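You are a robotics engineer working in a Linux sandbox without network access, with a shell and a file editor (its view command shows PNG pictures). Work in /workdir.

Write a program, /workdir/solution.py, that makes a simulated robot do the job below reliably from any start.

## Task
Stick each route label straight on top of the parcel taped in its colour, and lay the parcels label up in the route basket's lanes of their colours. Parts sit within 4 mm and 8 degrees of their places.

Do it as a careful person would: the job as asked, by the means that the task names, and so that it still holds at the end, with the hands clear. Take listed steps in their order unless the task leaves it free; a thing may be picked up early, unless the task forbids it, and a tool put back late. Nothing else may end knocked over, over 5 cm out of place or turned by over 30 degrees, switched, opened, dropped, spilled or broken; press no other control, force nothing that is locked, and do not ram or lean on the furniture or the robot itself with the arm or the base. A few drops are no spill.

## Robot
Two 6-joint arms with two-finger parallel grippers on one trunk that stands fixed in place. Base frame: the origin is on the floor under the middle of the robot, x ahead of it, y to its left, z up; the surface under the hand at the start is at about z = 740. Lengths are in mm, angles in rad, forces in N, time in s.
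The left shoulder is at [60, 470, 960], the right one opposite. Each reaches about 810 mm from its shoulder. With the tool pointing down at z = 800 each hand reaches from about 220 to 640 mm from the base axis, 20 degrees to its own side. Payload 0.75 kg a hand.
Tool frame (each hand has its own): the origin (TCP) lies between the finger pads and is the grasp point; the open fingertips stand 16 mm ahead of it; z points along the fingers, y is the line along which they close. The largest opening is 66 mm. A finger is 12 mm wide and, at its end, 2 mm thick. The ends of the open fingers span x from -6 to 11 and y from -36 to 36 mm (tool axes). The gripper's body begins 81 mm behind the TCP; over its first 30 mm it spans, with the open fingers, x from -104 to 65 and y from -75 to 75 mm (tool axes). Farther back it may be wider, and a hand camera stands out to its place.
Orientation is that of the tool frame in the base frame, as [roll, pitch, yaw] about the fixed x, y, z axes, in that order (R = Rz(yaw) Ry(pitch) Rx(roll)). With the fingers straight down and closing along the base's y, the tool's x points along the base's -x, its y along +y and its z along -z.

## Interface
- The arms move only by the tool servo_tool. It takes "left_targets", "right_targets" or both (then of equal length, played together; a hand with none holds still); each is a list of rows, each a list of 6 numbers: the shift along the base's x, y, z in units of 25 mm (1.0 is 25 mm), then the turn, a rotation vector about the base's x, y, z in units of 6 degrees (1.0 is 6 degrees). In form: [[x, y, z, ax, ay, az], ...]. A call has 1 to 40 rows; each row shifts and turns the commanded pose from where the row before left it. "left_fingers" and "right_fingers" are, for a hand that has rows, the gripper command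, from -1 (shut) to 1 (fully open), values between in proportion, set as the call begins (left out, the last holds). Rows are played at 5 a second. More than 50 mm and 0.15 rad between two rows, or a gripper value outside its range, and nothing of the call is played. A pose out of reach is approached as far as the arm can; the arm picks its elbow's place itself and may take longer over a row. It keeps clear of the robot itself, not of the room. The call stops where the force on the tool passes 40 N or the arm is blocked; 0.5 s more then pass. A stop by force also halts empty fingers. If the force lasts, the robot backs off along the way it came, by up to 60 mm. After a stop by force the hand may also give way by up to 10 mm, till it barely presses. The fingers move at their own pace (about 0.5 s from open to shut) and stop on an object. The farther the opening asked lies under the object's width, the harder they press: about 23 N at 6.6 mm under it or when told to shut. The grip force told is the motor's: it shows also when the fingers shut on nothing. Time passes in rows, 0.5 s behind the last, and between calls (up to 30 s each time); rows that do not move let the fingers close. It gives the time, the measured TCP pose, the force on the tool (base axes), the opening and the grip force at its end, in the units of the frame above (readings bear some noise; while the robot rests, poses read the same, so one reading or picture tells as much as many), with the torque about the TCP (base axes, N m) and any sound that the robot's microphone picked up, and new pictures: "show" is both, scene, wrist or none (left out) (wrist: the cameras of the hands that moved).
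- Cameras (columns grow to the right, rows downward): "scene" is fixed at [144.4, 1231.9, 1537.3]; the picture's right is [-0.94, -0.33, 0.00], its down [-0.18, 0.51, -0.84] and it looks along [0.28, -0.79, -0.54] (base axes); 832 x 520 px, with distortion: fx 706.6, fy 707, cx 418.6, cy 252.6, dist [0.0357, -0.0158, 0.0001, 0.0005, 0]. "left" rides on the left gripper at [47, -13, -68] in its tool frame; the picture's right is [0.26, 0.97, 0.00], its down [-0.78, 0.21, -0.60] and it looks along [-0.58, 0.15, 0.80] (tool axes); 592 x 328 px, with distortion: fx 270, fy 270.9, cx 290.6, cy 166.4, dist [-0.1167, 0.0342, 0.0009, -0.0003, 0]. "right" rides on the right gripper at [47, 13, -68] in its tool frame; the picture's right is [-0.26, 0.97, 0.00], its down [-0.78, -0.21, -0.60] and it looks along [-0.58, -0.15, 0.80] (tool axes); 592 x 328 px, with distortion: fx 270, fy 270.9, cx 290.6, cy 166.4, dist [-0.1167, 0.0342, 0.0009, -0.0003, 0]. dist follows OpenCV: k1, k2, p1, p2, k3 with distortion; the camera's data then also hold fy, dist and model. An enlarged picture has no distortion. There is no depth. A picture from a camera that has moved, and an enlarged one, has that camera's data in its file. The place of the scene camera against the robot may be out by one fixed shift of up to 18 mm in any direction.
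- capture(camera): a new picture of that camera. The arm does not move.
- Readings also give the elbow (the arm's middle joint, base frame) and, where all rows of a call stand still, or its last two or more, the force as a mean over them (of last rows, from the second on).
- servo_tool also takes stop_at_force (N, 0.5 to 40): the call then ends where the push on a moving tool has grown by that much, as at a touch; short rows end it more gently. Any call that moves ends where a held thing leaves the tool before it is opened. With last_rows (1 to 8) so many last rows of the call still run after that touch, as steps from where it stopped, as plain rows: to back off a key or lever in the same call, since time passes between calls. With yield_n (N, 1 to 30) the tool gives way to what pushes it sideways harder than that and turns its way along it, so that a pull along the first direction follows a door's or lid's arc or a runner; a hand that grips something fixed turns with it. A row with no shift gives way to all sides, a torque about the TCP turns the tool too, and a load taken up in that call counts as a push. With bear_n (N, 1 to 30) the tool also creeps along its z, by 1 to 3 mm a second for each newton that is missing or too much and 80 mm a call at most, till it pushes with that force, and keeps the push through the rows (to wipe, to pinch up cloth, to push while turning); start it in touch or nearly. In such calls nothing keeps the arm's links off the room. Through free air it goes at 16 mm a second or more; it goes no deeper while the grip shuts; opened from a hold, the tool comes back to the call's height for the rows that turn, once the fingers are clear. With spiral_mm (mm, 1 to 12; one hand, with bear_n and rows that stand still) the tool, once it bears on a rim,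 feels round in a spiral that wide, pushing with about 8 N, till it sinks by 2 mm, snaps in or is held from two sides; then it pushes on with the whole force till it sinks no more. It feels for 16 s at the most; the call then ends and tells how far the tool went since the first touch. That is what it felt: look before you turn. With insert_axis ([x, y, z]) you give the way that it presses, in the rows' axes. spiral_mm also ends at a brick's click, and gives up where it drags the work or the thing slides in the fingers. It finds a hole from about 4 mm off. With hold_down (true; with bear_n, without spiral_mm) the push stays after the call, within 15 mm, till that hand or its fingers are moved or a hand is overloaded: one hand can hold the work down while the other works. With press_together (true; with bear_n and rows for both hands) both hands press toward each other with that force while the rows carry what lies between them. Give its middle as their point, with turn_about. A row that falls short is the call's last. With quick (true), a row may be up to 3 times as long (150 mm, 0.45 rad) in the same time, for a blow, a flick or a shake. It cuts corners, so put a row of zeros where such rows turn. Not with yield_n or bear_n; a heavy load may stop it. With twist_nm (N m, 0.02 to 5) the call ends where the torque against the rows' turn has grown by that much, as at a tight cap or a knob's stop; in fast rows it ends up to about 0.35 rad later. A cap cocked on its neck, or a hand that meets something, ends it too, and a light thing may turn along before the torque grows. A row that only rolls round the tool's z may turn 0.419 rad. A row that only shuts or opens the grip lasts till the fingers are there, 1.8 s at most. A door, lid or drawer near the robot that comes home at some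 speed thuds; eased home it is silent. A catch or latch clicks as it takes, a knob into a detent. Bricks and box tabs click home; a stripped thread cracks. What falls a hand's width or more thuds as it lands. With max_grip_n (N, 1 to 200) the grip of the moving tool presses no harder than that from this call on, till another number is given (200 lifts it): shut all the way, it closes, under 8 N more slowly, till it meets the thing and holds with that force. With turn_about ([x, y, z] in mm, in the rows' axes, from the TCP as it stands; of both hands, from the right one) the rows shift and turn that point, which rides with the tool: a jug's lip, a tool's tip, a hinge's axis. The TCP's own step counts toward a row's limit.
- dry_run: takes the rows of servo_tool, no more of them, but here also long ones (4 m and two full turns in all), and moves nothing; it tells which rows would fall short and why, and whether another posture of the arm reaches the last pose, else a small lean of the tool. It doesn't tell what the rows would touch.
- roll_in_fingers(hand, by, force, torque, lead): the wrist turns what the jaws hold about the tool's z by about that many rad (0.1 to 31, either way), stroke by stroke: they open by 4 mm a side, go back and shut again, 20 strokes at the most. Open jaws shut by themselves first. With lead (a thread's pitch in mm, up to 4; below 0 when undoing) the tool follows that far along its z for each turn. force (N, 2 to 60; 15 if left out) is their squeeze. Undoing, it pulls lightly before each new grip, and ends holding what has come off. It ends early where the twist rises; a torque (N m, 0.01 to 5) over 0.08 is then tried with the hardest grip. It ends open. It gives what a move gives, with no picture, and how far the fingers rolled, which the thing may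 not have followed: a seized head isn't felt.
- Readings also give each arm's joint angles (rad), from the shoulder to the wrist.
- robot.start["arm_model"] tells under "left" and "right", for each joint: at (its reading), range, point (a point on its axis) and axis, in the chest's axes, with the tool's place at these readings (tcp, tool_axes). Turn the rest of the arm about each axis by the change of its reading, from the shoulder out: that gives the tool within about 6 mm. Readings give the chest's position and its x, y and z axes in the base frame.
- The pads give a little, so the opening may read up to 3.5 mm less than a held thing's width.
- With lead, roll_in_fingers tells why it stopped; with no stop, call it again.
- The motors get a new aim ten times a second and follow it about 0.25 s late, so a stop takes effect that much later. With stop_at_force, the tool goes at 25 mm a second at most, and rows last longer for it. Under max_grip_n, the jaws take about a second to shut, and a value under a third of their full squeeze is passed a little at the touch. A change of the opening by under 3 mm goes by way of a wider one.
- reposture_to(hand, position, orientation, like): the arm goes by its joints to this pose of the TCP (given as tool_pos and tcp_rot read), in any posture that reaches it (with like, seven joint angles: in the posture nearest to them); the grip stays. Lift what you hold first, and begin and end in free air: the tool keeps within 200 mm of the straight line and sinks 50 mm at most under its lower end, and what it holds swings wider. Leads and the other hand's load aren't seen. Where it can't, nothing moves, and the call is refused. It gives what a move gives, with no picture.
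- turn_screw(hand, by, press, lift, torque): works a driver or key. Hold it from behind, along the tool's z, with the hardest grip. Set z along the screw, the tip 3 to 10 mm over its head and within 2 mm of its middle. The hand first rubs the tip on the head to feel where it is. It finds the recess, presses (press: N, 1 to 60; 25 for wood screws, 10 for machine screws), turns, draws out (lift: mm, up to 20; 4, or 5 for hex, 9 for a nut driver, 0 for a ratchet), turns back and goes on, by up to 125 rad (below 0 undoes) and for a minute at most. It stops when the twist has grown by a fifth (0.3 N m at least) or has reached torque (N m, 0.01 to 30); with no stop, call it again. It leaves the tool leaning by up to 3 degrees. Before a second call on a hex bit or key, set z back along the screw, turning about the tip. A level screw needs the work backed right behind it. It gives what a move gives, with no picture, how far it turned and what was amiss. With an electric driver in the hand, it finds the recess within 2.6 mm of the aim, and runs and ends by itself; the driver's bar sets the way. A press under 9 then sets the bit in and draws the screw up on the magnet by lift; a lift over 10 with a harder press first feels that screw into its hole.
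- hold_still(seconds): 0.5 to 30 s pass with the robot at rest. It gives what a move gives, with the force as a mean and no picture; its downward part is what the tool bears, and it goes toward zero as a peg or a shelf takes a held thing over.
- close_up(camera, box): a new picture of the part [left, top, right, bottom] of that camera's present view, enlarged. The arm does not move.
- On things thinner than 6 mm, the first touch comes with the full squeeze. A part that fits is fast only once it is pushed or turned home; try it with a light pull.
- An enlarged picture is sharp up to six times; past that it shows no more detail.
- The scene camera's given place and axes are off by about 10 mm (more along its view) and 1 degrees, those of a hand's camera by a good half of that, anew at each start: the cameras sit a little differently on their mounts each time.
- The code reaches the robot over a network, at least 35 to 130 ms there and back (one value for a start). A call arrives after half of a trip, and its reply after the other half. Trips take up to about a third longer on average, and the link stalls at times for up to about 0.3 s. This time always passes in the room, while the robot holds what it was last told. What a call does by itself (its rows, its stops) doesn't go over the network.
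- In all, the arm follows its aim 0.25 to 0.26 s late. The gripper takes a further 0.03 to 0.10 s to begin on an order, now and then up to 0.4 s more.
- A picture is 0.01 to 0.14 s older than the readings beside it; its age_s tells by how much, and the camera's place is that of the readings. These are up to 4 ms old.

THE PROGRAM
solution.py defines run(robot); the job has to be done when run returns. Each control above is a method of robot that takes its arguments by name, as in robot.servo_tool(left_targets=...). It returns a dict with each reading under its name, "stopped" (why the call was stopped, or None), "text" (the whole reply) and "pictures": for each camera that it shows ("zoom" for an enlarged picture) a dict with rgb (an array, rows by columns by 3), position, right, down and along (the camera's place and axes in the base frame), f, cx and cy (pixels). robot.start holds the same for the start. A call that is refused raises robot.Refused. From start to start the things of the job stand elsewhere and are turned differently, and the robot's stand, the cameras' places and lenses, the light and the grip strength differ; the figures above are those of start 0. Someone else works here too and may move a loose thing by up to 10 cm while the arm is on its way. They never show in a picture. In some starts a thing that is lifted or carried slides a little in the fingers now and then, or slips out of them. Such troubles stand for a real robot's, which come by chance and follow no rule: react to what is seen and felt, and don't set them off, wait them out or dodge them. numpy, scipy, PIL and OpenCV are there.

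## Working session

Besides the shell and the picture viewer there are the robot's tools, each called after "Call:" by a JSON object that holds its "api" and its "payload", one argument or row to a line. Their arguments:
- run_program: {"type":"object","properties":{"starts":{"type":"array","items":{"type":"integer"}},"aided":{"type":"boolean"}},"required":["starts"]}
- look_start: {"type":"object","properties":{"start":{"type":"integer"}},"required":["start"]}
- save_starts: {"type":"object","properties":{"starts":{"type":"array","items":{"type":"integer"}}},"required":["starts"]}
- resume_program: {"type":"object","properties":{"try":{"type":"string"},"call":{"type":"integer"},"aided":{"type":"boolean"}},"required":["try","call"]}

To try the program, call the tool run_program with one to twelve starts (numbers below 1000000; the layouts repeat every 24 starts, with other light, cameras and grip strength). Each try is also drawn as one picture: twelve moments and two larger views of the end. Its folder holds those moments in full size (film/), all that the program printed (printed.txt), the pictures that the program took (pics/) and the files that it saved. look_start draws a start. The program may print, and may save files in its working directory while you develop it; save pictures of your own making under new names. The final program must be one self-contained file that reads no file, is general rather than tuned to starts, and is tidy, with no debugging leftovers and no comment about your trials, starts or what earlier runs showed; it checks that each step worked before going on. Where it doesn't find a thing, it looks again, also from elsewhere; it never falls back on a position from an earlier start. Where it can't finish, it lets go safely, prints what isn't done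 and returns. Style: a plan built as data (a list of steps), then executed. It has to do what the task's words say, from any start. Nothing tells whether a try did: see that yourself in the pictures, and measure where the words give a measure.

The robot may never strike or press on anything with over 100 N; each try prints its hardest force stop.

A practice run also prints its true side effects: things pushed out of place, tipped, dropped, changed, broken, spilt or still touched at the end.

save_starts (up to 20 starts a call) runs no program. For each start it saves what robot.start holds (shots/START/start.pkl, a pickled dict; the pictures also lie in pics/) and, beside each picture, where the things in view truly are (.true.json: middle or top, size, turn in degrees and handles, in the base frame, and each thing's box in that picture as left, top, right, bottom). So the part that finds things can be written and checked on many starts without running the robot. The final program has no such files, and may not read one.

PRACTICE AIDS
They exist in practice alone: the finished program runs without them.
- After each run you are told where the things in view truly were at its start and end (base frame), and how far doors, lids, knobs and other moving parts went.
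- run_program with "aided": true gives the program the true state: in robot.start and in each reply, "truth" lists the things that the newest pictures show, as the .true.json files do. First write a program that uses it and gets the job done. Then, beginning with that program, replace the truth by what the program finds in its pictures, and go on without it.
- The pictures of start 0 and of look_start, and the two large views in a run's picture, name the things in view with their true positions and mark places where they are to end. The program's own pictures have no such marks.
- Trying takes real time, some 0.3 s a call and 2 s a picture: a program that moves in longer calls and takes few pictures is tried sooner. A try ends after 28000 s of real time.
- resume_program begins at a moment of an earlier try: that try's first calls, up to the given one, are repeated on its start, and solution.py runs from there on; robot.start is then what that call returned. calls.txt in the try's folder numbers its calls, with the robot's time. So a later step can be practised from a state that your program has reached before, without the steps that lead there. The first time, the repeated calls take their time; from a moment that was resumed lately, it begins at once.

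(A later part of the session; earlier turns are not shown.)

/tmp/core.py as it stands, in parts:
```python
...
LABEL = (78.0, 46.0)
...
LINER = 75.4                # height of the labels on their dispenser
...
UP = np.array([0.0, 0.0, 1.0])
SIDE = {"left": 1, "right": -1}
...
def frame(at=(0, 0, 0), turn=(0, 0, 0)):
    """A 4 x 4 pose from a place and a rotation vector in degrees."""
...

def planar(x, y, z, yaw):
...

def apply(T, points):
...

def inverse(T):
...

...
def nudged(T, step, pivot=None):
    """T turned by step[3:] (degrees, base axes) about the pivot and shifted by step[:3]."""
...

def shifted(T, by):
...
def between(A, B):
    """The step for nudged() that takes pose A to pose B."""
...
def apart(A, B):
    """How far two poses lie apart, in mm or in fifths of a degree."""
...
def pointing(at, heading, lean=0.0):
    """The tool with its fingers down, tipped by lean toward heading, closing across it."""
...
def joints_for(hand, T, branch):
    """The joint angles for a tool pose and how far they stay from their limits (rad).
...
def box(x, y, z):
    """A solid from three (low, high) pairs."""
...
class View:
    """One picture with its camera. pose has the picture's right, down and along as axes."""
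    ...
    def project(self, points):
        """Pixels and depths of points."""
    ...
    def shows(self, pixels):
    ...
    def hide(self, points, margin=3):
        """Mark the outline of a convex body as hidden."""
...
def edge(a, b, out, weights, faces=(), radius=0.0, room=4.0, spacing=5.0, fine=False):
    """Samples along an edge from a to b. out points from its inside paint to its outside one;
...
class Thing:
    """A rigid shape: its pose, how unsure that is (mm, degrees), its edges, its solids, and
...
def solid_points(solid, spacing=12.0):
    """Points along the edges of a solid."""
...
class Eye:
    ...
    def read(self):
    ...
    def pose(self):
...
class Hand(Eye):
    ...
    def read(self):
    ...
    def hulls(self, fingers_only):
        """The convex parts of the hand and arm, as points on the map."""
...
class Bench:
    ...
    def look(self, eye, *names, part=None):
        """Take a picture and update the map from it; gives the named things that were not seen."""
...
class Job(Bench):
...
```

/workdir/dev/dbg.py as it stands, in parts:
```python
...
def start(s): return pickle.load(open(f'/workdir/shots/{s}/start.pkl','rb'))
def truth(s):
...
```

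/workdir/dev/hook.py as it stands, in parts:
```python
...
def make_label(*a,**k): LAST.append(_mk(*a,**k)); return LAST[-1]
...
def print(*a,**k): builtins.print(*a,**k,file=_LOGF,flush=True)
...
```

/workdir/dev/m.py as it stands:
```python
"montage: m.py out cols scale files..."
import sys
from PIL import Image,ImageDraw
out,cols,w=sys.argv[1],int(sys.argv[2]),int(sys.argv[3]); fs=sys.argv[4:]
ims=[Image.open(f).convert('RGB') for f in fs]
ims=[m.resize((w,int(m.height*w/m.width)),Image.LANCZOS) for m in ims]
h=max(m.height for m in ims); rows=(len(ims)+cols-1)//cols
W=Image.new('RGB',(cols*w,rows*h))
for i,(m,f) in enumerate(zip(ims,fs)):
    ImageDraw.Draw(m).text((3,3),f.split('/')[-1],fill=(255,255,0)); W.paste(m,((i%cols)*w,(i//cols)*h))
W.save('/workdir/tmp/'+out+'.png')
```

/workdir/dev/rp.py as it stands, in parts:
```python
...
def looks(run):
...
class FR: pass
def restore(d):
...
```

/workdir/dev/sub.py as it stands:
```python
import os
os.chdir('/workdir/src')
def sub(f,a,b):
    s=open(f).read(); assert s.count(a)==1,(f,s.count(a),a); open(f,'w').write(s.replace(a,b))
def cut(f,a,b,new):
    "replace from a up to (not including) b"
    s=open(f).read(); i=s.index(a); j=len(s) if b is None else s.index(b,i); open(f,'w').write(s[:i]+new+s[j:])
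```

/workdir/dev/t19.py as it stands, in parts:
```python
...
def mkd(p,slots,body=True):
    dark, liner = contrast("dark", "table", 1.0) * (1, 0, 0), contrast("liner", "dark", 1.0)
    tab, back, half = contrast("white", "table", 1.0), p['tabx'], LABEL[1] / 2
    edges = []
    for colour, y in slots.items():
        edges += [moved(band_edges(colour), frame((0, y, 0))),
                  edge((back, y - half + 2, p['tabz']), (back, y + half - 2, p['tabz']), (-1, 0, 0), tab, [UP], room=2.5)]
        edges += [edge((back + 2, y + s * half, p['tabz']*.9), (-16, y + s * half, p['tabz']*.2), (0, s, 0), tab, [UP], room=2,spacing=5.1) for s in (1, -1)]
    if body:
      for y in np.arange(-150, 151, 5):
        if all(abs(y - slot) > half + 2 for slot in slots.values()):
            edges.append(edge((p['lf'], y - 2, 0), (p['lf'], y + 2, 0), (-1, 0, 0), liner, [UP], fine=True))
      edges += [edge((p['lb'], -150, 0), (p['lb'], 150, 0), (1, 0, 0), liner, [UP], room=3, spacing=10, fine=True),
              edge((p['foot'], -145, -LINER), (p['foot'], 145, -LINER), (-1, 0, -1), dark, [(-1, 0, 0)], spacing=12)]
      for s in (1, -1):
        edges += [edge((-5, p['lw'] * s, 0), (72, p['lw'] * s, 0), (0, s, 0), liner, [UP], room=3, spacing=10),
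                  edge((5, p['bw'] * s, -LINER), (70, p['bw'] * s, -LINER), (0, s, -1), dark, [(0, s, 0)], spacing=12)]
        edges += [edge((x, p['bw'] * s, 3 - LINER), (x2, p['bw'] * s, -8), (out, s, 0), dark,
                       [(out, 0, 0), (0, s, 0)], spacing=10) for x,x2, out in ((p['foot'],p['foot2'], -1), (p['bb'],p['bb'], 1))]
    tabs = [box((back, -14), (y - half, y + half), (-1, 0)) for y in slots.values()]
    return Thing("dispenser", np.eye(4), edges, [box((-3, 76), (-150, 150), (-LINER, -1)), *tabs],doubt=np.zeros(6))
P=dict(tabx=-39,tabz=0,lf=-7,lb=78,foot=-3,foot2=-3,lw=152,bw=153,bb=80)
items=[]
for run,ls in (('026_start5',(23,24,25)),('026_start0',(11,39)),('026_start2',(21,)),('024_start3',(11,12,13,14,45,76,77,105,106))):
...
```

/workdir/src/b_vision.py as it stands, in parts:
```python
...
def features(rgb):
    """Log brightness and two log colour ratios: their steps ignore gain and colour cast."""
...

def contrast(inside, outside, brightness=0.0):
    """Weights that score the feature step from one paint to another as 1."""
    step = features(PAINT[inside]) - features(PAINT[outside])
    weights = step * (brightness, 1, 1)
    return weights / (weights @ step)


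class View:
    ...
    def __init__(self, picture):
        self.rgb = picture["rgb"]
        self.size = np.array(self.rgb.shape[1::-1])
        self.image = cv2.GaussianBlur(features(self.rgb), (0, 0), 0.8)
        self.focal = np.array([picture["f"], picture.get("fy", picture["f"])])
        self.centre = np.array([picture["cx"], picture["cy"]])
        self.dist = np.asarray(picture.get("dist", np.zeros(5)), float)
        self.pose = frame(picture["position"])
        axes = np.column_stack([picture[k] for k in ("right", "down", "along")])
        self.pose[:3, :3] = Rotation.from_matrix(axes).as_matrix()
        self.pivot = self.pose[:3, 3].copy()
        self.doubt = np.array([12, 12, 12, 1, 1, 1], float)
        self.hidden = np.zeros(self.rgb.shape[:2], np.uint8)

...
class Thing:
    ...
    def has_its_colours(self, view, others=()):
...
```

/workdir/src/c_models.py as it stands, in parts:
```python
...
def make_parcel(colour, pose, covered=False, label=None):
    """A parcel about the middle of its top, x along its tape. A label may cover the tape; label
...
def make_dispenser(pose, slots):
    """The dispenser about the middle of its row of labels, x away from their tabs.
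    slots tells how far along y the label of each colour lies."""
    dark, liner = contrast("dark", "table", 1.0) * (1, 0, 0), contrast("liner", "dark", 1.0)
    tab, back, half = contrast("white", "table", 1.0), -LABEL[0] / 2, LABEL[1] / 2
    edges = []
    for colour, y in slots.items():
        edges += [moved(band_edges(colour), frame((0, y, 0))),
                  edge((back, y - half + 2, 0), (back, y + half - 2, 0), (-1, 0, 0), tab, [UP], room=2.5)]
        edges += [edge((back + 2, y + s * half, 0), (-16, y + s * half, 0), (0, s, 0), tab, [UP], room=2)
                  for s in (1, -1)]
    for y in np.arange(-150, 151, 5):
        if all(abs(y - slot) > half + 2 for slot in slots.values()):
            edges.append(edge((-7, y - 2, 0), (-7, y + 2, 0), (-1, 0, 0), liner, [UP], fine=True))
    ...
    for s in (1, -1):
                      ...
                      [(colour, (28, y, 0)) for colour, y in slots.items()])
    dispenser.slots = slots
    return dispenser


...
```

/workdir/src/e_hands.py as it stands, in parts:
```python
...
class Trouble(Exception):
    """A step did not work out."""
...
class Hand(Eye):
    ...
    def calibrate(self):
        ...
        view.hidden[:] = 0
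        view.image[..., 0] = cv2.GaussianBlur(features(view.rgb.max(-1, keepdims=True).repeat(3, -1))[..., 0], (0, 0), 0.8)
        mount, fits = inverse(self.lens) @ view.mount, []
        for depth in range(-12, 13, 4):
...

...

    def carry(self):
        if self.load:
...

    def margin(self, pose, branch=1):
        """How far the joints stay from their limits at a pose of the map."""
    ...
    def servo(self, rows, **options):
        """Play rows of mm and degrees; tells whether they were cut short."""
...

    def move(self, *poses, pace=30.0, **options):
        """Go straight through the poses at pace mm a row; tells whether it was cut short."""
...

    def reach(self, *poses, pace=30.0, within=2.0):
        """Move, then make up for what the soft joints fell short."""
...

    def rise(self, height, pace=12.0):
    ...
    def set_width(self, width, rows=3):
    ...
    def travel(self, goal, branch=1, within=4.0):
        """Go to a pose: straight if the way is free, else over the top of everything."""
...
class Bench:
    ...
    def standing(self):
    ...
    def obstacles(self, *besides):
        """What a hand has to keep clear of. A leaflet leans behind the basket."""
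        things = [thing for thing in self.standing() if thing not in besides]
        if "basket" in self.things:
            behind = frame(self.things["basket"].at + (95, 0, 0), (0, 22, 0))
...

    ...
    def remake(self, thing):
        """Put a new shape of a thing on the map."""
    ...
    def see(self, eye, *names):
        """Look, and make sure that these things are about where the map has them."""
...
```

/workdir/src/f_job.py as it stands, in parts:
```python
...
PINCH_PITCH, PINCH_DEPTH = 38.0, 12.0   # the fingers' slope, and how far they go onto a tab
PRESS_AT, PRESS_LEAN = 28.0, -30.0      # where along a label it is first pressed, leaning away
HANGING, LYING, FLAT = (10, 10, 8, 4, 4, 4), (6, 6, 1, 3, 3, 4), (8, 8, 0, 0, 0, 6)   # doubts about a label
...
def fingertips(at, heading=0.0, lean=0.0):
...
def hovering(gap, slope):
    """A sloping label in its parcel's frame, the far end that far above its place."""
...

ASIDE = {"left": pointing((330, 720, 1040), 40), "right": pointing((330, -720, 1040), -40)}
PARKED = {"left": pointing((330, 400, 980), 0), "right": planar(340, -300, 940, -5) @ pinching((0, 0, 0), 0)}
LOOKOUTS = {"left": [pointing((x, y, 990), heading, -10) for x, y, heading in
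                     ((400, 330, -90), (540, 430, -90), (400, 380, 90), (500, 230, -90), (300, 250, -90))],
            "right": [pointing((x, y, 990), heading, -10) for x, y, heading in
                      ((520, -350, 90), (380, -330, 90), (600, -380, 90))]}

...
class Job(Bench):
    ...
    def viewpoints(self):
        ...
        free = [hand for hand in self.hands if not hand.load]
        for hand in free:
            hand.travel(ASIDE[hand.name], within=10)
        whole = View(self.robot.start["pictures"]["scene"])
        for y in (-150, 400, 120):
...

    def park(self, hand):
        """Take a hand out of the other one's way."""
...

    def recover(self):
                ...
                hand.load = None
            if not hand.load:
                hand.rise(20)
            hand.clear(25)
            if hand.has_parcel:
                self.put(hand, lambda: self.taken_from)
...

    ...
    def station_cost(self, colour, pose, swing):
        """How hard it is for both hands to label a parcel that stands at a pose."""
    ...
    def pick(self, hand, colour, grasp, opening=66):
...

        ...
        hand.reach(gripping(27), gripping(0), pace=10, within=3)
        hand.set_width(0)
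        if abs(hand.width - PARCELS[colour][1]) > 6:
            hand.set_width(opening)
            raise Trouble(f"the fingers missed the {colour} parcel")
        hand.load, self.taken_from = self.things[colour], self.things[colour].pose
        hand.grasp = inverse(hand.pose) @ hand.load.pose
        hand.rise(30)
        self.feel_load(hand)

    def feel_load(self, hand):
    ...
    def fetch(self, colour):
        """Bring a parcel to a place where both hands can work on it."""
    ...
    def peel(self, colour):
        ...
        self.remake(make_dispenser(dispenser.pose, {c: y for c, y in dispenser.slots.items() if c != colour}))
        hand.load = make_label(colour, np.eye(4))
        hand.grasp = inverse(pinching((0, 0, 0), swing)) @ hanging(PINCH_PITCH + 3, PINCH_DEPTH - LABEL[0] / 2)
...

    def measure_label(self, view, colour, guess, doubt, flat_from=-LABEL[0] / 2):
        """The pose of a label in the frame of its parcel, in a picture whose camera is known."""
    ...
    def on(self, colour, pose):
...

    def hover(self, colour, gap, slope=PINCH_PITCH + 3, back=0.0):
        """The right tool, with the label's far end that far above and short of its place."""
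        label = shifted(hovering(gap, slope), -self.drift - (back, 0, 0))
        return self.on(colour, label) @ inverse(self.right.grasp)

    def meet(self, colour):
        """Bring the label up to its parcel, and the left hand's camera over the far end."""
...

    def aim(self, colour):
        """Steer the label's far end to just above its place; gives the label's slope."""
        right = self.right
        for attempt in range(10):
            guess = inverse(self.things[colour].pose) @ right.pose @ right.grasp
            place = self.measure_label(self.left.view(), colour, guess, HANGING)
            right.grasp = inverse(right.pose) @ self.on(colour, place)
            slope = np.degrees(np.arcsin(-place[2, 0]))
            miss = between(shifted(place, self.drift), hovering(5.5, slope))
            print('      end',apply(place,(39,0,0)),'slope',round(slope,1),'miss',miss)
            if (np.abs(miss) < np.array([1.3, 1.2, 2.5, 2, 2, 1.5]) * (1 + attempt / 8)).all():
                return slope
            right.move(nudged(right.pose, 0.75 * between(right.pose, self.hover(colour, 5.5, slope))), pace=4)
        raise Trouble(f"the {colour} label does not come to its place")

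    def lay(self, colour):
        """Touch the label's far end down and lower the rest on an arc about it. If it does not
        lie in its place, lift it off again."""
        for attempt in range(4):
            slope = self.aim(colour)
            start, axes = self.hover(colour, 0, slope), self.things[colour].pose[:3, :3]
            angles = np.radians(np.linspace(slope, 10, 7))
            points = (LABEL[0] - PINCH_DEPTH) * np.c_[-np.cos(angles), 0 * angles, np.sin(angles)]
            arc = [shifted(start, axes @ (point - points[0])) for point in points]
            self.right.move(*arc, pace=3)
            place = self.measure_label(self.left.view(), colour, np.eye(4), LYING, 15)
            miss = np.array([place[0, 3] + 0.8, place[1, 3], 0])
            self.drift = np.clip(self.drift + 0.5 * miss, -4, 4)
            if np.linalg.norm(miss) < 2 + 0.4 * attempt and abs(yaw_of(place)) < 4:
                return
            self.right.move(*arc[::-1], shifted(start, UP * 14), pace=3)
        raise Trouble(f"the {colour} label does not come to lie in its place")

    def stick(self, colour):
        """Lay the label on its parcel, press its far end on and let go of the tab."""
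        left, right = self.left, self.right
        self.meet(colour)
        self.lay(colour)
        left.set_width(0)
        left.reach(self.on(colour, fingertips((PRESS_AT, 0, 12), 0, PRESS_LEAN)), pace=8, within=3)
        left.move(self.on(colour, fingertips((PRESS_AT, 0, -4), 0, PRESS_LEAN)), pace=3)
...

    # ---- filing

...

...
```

View /workdir/tmp/a.png

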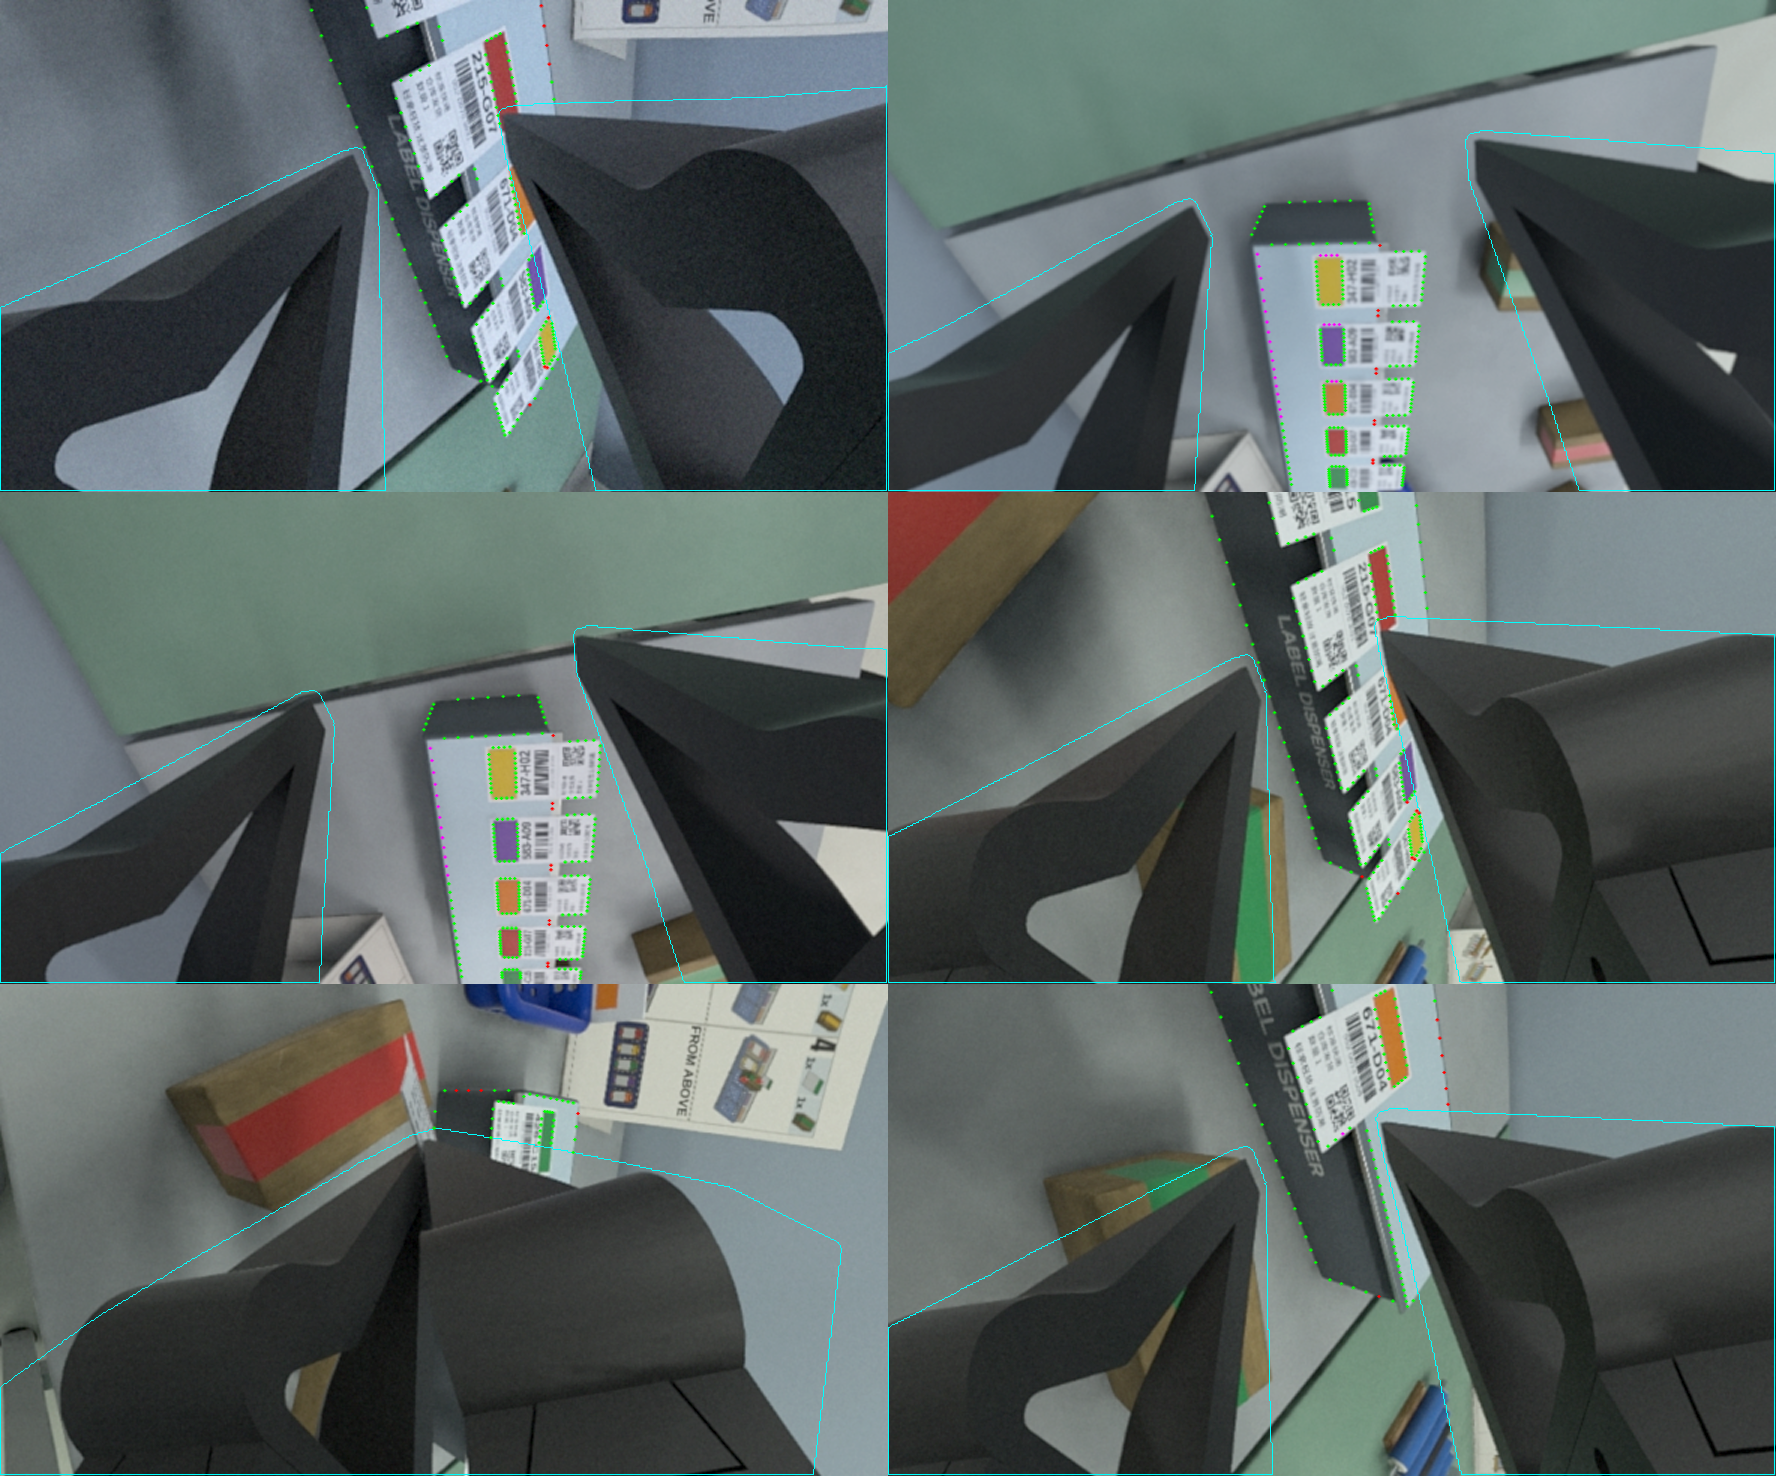

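```bash
cd /workdir; sed -i "s/edge((p\['lb'\], -150, 0), (p\['lb'\], 150, 0)/edge((p['lb'], -150, p['lbz']), (p['lb'], 150, p['lbz'])/; s/P=dict(tabx=-39,/P=dict(lbz=-1,tabx=-39,/; s/lb=78,/lb=80,/" dev/t19.py; python3 dev/t19.py | tail -1
cat > /tmp/e.py <<'E'
exec(open('/workdir/dev/sub.py').read())
cut('c_models.py','''    for y in np.arange(-150, 151, 5):''','''    dispenser.slots = slots''','''    for y in np.arange(-150, 151, 5):
        if all(abs(y - slot) > half + 8 for slot in slots.values()):
            edges.append(edge((-7.5, y - 2, 0), (-7.5, y + 2, 0), (-1, 0, 0), liner, [UP], fine=True))
    edges += [edge((80, -150, -1), (80, 150, -1), (1, 0, 0), liner, [UP], room=3, spacing=10, fine=True),
              edge((-4, -148, -LINER), (-4, 148, -LINER), (-1, 0, -1), dark, [(-1, 0, 0)], spacing=12)]
    for s in (1, -1):
        edges += [edge((-5, 152 * s, 0), (76, 152 * s, 0), (0, s, 0), liner, [UP], room=3, spacing=10),
                  edge((0, 154 * s, -LINER), (80, 154 * s, -LINER), (0, s, -1), dark, [(0, s, 0)], spacing=12)]
        edges += [edge((x, 154 * s, 3 - LINER), (x, 154 * s, -8), (out, s, 0), dark,
                       [(out, 0, 0), (0, s, 0)], spacing=10) for x, out in ((-4, -1), (84, 1))]
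    solids = [box((-4, 84), (-154, 154), (-LINER, -1)), box((-14, -4), (-154, 154), (-6, -1))]
    solids += [box((back, -14), (y - half, y + half), (-1, 0)) for y in slots.values()]
    dispenser = Thing("dispenser", pose, edges, solids, [(colour, (28, y, 0)) for colour, y in slots.items()])
''')
E
python3 /tmp/e.py; cat > dev/t20.py <<'E'
exec(open('/workdir/dev/rp.py').read())
for run,ls in (('026_start5',(14,23,56,57,59,69,72)),('026_start2',(32,33,34)),('026_start0',(20,21,22)),('024_start3',(42,76,105))):
    L=looks(run)
    for n in ls:
        job,eye=restore(L[n]); d=job.things['dispenser']; nd=make_dispenser(d.pose,d.slots); nd.doubt=d.doubt; job.things['dispenser']=nd; e0=eye.error.copy()
        t=time.time(); m=job.look(eye,'dispenser'); d=job.things['dispenser']; print(run,n,m,e0,eye.error,d.found,d.sought,round(d.match,2),round(time.time()-t,1))
E
python3 dev/t20.py
```

```text
lbz=-1.67±0.25 tabx=-39.41±0.16 tabz=-0.06±0.20 lf=-7.43±0.17 lb=80.67±0.30 foot=-4.19±0.17 foot2=-4.27±0.42 lw=152.19±0.23 bw=153.76±0.26 bb=83.72±0.53
026_start5 14 [] [0. 0. 0. 0. 0. 0.] [-0.5 12.8  1.3  1.1  0.5  1.6] 158 167 0.96 0.3
026_start5 23 [] [0. 0. 0. 0. 0. 0.] [ 1.2 15.6  1.1  1.   0.4  0.7] 168 176 0.98 0.3
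026_start5 56 [] [ 0.2 15.1 -0.3  1.1  0.4  0.7] [ 0.5 11.8 -1.3  0.   1.4  0.2] 50 51 1.0 0.2
026_start5 57 ['dispenser'] [-9.  15.5 17.5 -3.2  4.9 -0.7] [-9.  15.5 17.5 -3.2  4.9 -0.7] 7 45 0.09 1.0
026_start5 59 ['dispenser'] [-9.  15.5 17.5 -3.2  4.9 -0.7] [-9.  15.5 17.5 -3.2  4.9 -0.7] 25 55 0.27 1.0
026_start5 69 [] [-9.  15.5 17.5 -3.2  4.9 -0.7] [-11.3  15.7  17.3  -3.    4.6  -1. ] 34 53 0.61 0.1
026_start5 72 ['dispenser'] [-10.2  15.6  15.2  -2.9   4.1  -1. ] [-10.2  15.6  15.2  -2.9   4.1  -1. ] 34 54 0.6 1.0
026_start2 32 [] [ -7.9 -17.4   3.1  -1.6  -3.    0.7] [-8.8 -4.6  5.3 -2.2 -1.3  0.4] 74 74 1.0 0.2
026_start2 33 ['dispenser'] [-12.4  -1.9  20.9  -1.5   3.5   0.4] [-12.4  -1.9  20.9  -1.5   3.5   0.4] 33 65 0.53 1.1
026_start2 34 ['dispenser'] [-15.7  -0.1  15.2  -1.4   2.6   0.7] [-15.7  -0.1  15.2  -1.4   2.6   0.7] 31 58 0.57 1.1
026_start0 20 [] [-0.3 -1.4  4.5  0.3 -0.2  0. ] [  4.3 -10.5   0.1  -0.2   1.7  -1.9] 53 54 1.0 0.3
026_start0 21 [] [  5.1 -10.1   0.1  -0.6   2.3  -2.3] [  4.6 -10.2   0.5  -0.8   1.3  -1.2] 63 65 1.0 0.1
026_start0 22 [] [  4.5 -10.   -0.   -1.1   1.   -1.1] [ 3.8 -9.9 -0.1 -1.1  1.2 -0.8] 54 56 0.97 0.1
024_start3 42 [] [-7.2 13.9  5.1 -0.9 -2.3  4.3] [-1.1 15.2  5.4 -0.8 -1.4  4.8] 64 64 1.0 0.3
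024_start3 76 [] [-1.2 15.5  5.4 -1.1 -1.5  4.8] [-2.5 15.2  5.5 -0.8 -1.9  4.7] 78 79 1.0 0.1
024_start3 105 [] [-2.3 15.5  5.5 -1.  -1.9  4.7] [-2.6 14.6  6.1 -0.4 -2.3  4.1] 89 94 0.98 0.1
```

```bash
cd /workdir; cat > dev/t21.py <<'E'
exec(open('/workdir/dev/rp.py').read())
C={'old':(330,720,1040,40),'out':(120,790,1040,80),'out2':(60,760,1000,90),'back':(-30,760,1000,105),'in':(230,280,1000,-45),'fwd':(300,470,950,0)}
for s in range(24):
    st=start(s); th=truth(s); v0=View(st['pictures']['scene']); row=[]
    pts=np.vstack([solid_points(box((-40,40),(-40,40),(0,10)),40)+t['centre'] for n,t in th.items() if 'parcel' in n or 'route label' in n])
    for n,(x,y,z,h) in C.items():
        r=FR(); r.start=dict(st); job=Job(r); job.reading=dict(st); v=View(st['pictures']['scene'])
        for hand in job.hands:
            sg=SIDE[hand.name]; T=pointing((x,y*sg,z),h*sg); q,m=joints_for(hand.name,T,1)
            job.reading[hand.name+'_tool_pos']=T[:3,3]; job.reading[hand.name+'_tcp_rot']=Rotation.from_matrix(T[:3,:3]).as_euler('xyz')
            job.reading[hand.name+'_elbow']=(planar(60,470*sg,960,np.degrees(-sg*q[0]))@frame(turn=(0,np.degrees(q[1]),0))@frame((59.5,0,300)))[:3,3]
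            for hull in hand.hulls(False): v.hide(hull)
        row.append(f'{n} {100*(1-v.shows(v.project(pts)[0]).mean()):3.0f}'+(f' m{m:.2f} q0 {q[0]:.2f}' if s==0 else ''))
    print(s,np.round(v0.pose[:3,3]),*row)
print(start(0)['arm_model']['left'])
E
python3 dev/t21.py | cut -c1-600
```

```text
0 [ 144. 1232. 1537.] old  69 m0.68 q0 -0.75 out   0 m0.70 q0 -1.39 out2   0 m0.84 q0 -1.57 back   0 m0.84 q0 -1.87 in   5 m0.83 q0 0.84 fwd  46 m0.82 q0 0.00
1 [ -77. -905. 2110.] old   0 out   0 out2   0 back   0 in  20 fwd   5
2 [ -69. -773. 1583.] old  46 out  10 out2  13 back  10 in  46 fwd  54
3 [  32. -337. 1531.] old   0 out   0 out2   0 back   0 in  43 fwd   0
4 [ 250.  635. 1606.] old   0 out   0 out2   0 back   0 in   7 fwd  20
5 [ 142.  860. 1365.] old  71 out   0 out2   0 back   0 in  23 fwd  76
6 [ 183. -539. 1430.] old   0 out   0 out2   0 back   0 in  42 fwd   4
7 [ 218.  582. 1619.] old   0 out   0 out2   0 back   0 in  17 fwd  20
8 [  59.  665. 1459.] old  49 out   8 out2   0 back   0 in  62 fwd  45
9 [ 333.  861. 1502.] old  32 out   0 out2   0 back   0 in   0 fwd  16
10 [ -92. -730. 2148.] old   0 out   0 out2   0 back   0 in  17 fwd   0
11 [ -63.  993. 1616.] old  55 out  50 out2   7 back   0 in  25 fwd  54
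12 [ 242.  780. 1455.] old  43 out   0 out2   0 back   0 in   6 fwd  50
13 [ 408.  846. 1377.] old   2 out   0 out2   0 back   0 in   0 fwd  16
14 [ 346. -590. 1383.] old   0 out   0 out2   0 back   0 in   0 fwd   2
15 [ -21. 1157. 1599.] old  59 out  34 out2   0 back   0 in  19 fwd  66
16 [ 281.  943. 1368.] old  87 out   0 out2   0 back   0 in   0 fwd  21
17 [ 133.  850. 1391.] old  77 out   3 out2   0 back   0 in   6 fwd  85
18 [ 247.  759. 1436.] old  42 out   0 out2   0 back   0 in   7 fwd  41
19 [  70. -638. 1789.] old   0 out   0 out2   0 back   0 in  22 fwd   0
20 [-198. -634. 2208.] old   0 out   0 out2   0 back   0 in  40 fwd   0
21 [ 159.  878. 1372.] old  62 out   0 out2   0 back   0 in   1 fwd  75
22 [   70. -1039.  2016.] old   0 out   0 out2   0 back   0 in  14 fwd  10
23 [ 204.  769. 1545.] old  30 out   0 out2   0 back   0 in   8 fwd  33
{'at': [0.91036, 0.318, 0.0, 1.35822, 0.00017, 1.48754, 0.90617], 'range': [[-3.05433, 3.05433], [-1.81514, 1.22173], [0.0, 0.0], [0.03491, 3.10669], [-3.05433, 3.05433], [-1.8326, 2.19911], [-3.05433, 3.05433]], 'point': [[60.0, 470.0, -48.0], [60.0, 470.0, 0.0], [60.0, 470.0, 0.0], [152.2, 351.3, 266.3], [274.2, 194.2, 245.3], [335.3, 115.7, 234.8], [333.8, 117.5, 130.0]], 'axis': [[0.0, 0.0, -1.0], [0.7897, 0.6135, 0.0], [0.0, 0.0, 0.0], [0.7897, 0.6135, 0.0], [-0.61, 0.7853, 0.1053], [0.7897, 0.6135, -0.0001], [0.0137, -0.0174, 0.9998]], 'slides': [False, False, False, False, False, False,
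```

```bash
cd /workdir; ls runs/026_start5/film | head -20; python3 dev/m.py a 3 600 $(for s in 0 2 5; do ls runs/026_start$s/film/* | head -1; done) shots/{1,10,20}/pics/000_scene.png shots/{11,15,22}/pics/000_scene.png
```

```text
00_0s.png
01_19s.png
02_46s.png
03_70s.png
04_91s.png
05_127s.png
06_155s.png
07_194s.png
08_246s.png
09_299s.png
10_350s.png
11_382s.png
```

View /workdir/tmp/a.png

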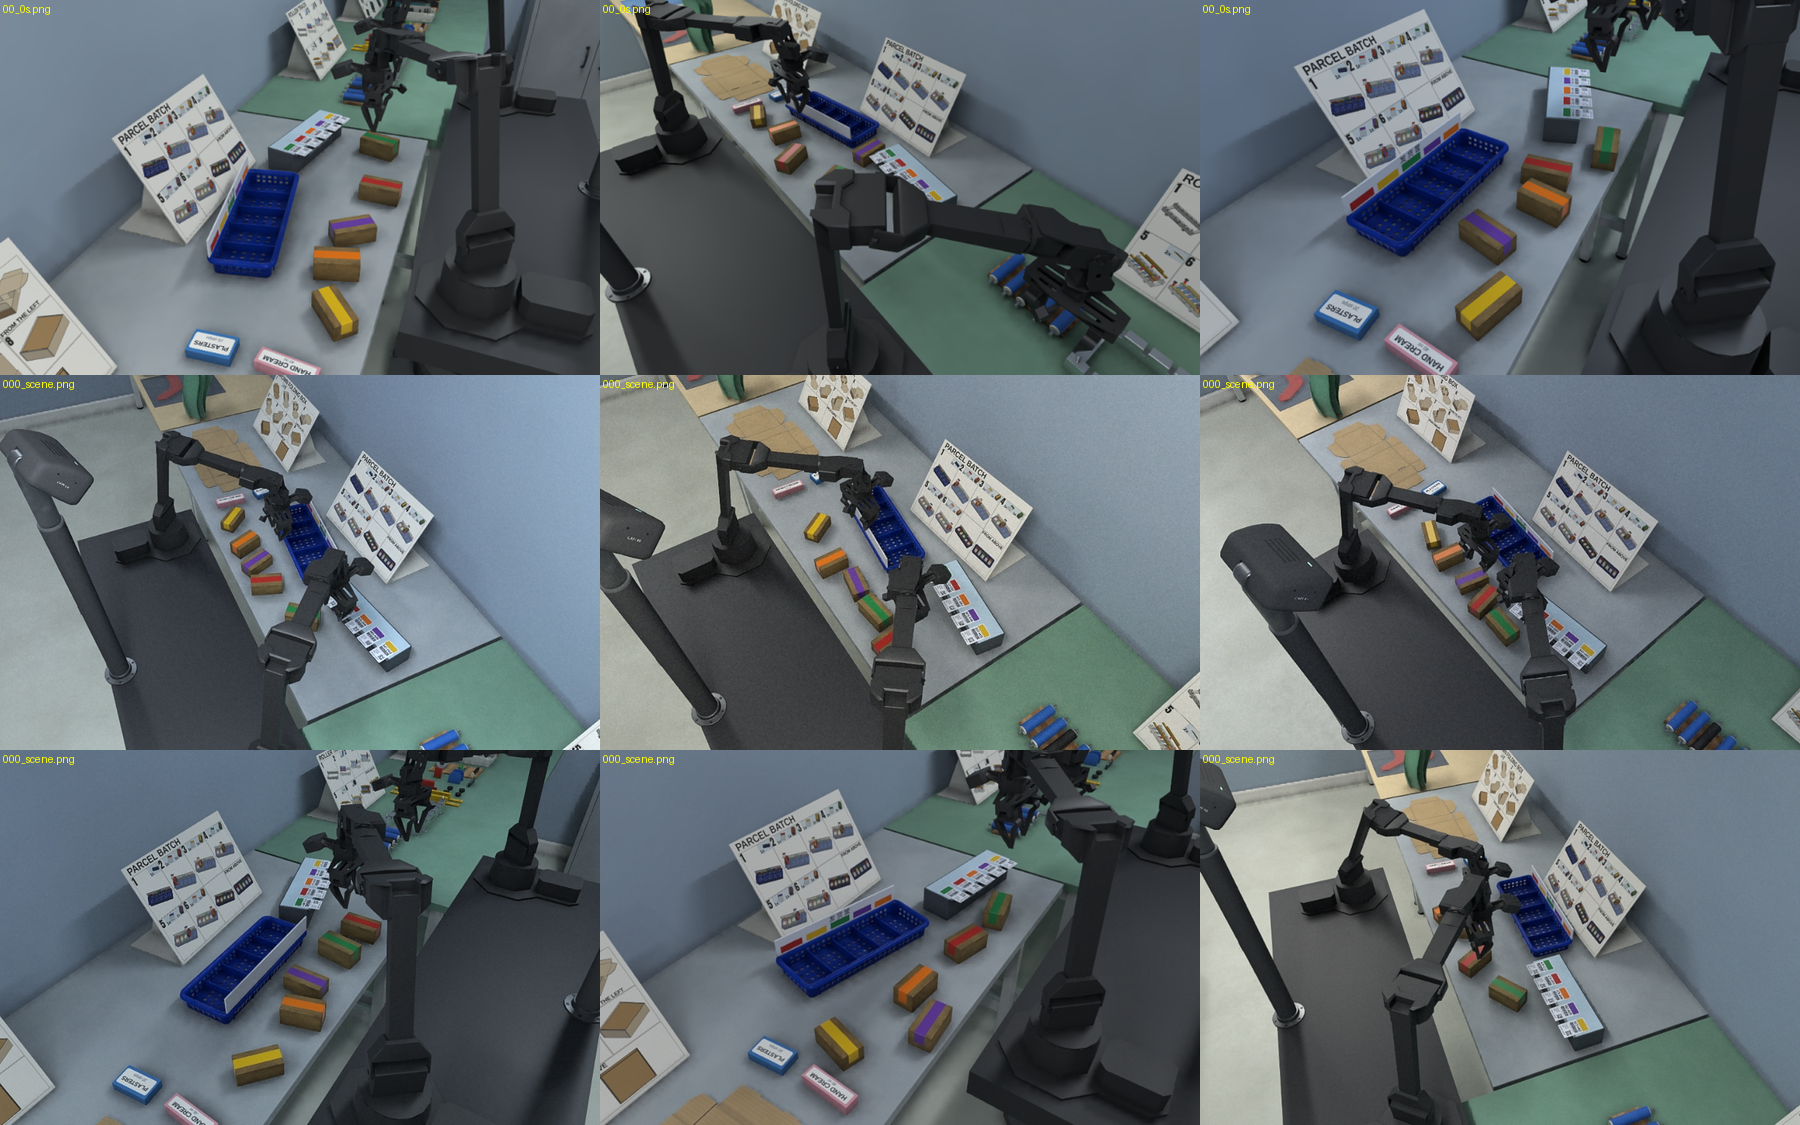

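```bash
cd /workdir; cat > /tmp/e.py <<'E'
exec(open('/workdir/dev/sub.py').read())
sub('e_hands.py','''        view.image[..., 0] = cv2.GaussianBlur(features(view.rgb.max(-1, keepdims=True).repeat(3, -1))[..., 0], (0, 0), 0.8)
''','''        view.image = smoothed(np.dstack([view.rgb.max(-1)] * 3))   # the dark blue basket turns light
''')
sub('b_vision.py','''def contrast(inside''','''def smoothed(rgb):
    return cv2.GaussianBlur(features(rgb), (0, 0), 0.8)


def contrast(inside''')
sub('b_vision.py','''self.image = cv2.GaussianBlur(features(self.rgb), (0, 0), 0.8)''','''self.image = smoothed(self.rgb)''')
sub('c_models.py','edge((80, -150, -1), (80, 150, -1)','edge((80.5, -150, -1.6), (80.5, 150, -1.6)')
cut('e_hands.py','    def move(self, *poses','    def reach(self','''    def rows_along(self, poses, pace):
        """The rows that lead straight from each pose to the next, at pace mm a row."""
        def joints_at(pose, otherwise):
            joints = joints_for(self.name, nudged(pose, -self.error), np.sign(self.joints[5]))[0]
            return otherwise if joints is None else joints

        rows, joints = [], joints_at(poses[0], self.joints)
        lead = self.lead(joints)
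        for a, b in zip(poses, poses[1:]):
            step, count = between(a, b), int(apart(a, b) / pace) + 1
            for k in range(1, count + 1):
                following = joints_at(nudged(a, step * k / count), joints)
                self.turning = np.clip(self.turning + (following - joints) / 0.001, -1, 1)
                joints, before, lead = following, lead, self.lead(following)
                rows.append(step / count + lead - before)
        return np.array(rows)

    def move(self, *poses, pace=30.0, **options):
        """Go straight through the poses; tells whether it was cut short."""
        return self.servo(self.rows_along([self.pose, *poses], pace), **options)

    def follow(self, poses):
        """Step from pose to pose, each time making up for where the last step ended."""
        for a, b in zip(poses, poses[1:]):
            rows = self.rows_along([a, b], 3)
            self.servo(rows + 0.8 * between(self.pose, a) / len(rows))
            print('      follow',between(b,self.pose))

''')
sub('e_hands.py','''    def carry(self):''','''    def forget(self):
        """Fall back on the hand's usual error, and be unsure of it."""
        if self.errors:
            self.error = np.median([error for _, error in self.errors], axis=0)
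        self.errors, self.sure_at = [], None
        self.carry()

    def carry(self):''')
sub('e_hands.py','''        things = [thing for thing in self.standing() if thing not in besides]
''','''        things = [SHOULDERS, *(thing for thing in self.standing() if thing not in besides)]
''')
sub('e_hands.py','''TILTS =''','''SHOULDERS = Thing("shoulders", np.eye(4), solids=[box((0, 120), (y - 60, y + 60), (800, 1200)) for y in (470, -470)])
TILTS =''')
sub('f_job.py','''ASIDE = {"left": pointing((330, 720, 1040), 40), "right": pointing((330, -720, 1040), -40)}''','''ASIDE = {"left": pointing((60, 780, 1020), 90), "right": pointing((60, -780, 1020), -90)}''')
sub('f_job.py','((520, -350, 90), (380, -330, 90), (600, -380, 90))','((520, -350, 90), (380, -330, 90), (500, -250, 90))')
cut('f_job.py','''        for hand in free:
            hand.set_width(66, 1)
            for pose''','    def park','''        for hand in sorted(free, key=lambda hand: (hand is self.left) == ("dispenser" in self.missing)):
            hand.set_width(66, 1)
            for pose in LOOKOUTS[hand.name]:
                if hand.margin(pose) > 0.05:
                    hand.travel(pose, within=10)
                    yield hand, None
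            hand.travel(ASIDE[hand.name], within=10)

''')
sub('f_job.py','''            if not hand.load:
                hand.set_width(66, 1)
        self.find''','''            if not hand.load:
                hand.set_width(66, 1)
            hand.forget()
        self.find''')
cut('f_job.py','''        hand.set_width(0)
        hand.rise(72''','''        hand.load = make_label''','''        hand.set_width(0)
        hand.rise(72, pace=8)
        dispenser, view = self.things["dispenser"], hand.view()
        if make_label(colour, self.label(colour)).has_its_colours(view):
            hand.set_width(33)
            raise Trouble(f"the {colour} label stayed on the dispenser")
        self.swing, self.slot = swing, dispenser.slots[colour]
        self.remake(make_dispenser(dispenser.pose, {c: y for c, y in dispenser.slots.items() if c != colour}))
''')
cut('f_job.py','    def hover(','    def meet','''    def hover(self, colour, gap, slope=PINCH_PITCH + 3, back=0.0):
        """The right tool, with the label's far end that far above and short of its place."""
        return self.on(colour, shifted(hovering(gap, slope), (-back, 0, 0))) @ inverse(self.right.grasp)

''')
cut('f_job.py','    def aim(','    # ---- filing','''    def aim(self, colour):
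        """Steer the label's far end to just above its place; gives the label's slope."""
        right = self.right
        for attempt in range(8):
            guess = inverse(self.things[colour].pose) @ right.pose @ right.grasp
            place = self.measure_label(self.left.view(), colour, guess, HANGING)
            right.grasp = inverse(right.pose) @ self.on(colour, place)
            slope = np.degrees(np.arcsin(-place[2, 0]))
            miss = between(place, hovering(6.5, slope))
            print('      end',apply(place,(39,0,0)),'slope',round(slope,1),'miss',miss)
            if attempt and (np.abs(miss) < np.array([2.5, 2, 2.8, 2.5, 2.5, 2]) * (1 + attempt / 10)).all():
                return slope
            right.move(nudged(right.pose, 0.8 * between(right.pose, self.hover(colour, 6.5, slope))), pace=4)
        raise Trouble(f"the {colour} label does not come to its place")

    def lay(self, colour, slope):
        """Touch the label's far end down and lower the rest on an arc about it."""
        start, axes = self.hover(colour, 0, slope), self.things[colour].pose[:3, :3]
        angles = np.radians(np.linspace(slope, 10, 10))
        points = (LABEL[0] - PINCH_DEPTH) * np.c_[-np.cos(angles), 0 * angles, np.sin(angles)]
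        self.right.follow([self.hover(colour, 6.5, slope), self.hover(colour, 3, slope),
                           *(shifted(start, axes @ (point - points[0])) for point in points)])

    def release(self, colour):
        """Press the label's far end on, and draw the other hand's fingers off the tab."""
        left, right, axes = self.left, self.right, self.things[colour].pose[:3, :3]
        left.set_width(0)
        for height, pace in ((14, 8), (8, 4), (-4, 3)):
            left.move(self.on(colour, fingertips((PRESS_AT, 0, height), 0, PRESS_LEAN)), pace=pace)
        right.load = None
        right.set_width(8)
        right.move(*(shifted(right.pose, axes @ way) for way in ((-12, 0, 0), (-34, 0, 4))), pace=4)
        right.move(shifted(right.pose, axes @ (-40, 0, 40)))
        left.rise(50)

    def stick(self, colour):
        """Lay the label on its parcel and leave it there."""
        right = self.right
        if self.station_cost(colour, self.things[colour].pose, self.swing) > self.tolerable:
            self.fetch(colour)
        self.remake(make_parcel(colour, self.things[colour].pose))
        self.meet(colour)
        self.lay(colour, self.aim(colour))
        label = right.load
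        self.release(colour)
        self.park(right)
        try:
            self.view_label(colour, np.eye(4), 0)
        except NoLabel:
            right.set_width(0)
            right.load = label
            raise
        except Trouble:
            self.missing.add(colour)

    def view_label(self, colour, guess, flat_from):
        """Measure from above how a label lies on its parcel."""
        self.left.set_width(66, 1)
        self.left.travel(self.on(colour, fingertips((-12, 0, 45))))
        place = self.measure_label(self.see(self.left, colour), colour, guess, FLAT, flat_from)
        self.remake(make_parcel(colour, self.things[colour].pose, True, place))
        self.stuck[colour] = place

    def smooth(self, colour):
        """Dab the label down from end to end, along its middle and along its sides."""
        if colour not in self.stuck:
            self.view_label(colour, np.eye(4), 0)
        for opening in (0, 26):
            self.left.set_width(opening)
            dabs = [self.on(colour, self.stuck[colour]) @ fingertips((x, 0, z))
                    for x in np.linspace(30, -35, 7) for z in (14, 14, 4, -5.5, -5.5, 14, 14)]
            self.left.reach(dabs[0], pace=15, within=3)
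            self.left.move(*dabs)
            self.view_label(colour, self.stuck[colour], -LABEL[0] / 2 if opening else 0)

''')
E
python3 /tmp/e.py; grep -n "drift" src/*.py dev/hook.py
```

```text
src/f_job.py:65:        self.drift = np.zeros(3)    # how far labels land from where they are aimed
dev/hook.py:41:        eyes={e.name:dict(error=e.error,lens=e.lens,doubt=e.doubt,grasp=getattr(e,'grasp',None),sure_at=getattr(e,'sure_at',None),errors=getattr(e,'errors',None),turning=getattr(e,'turning',None),load=td(e.load)) for e in (b.scene,*b.hands)},job={k:getattr(b,k) for k in ('stuck','swing','known_bench','missing','taken_from','drift','slot')},scene_at=b.robot.start['pictures']['scene']['position']))),_DUMP); _DUMP.flush()
```

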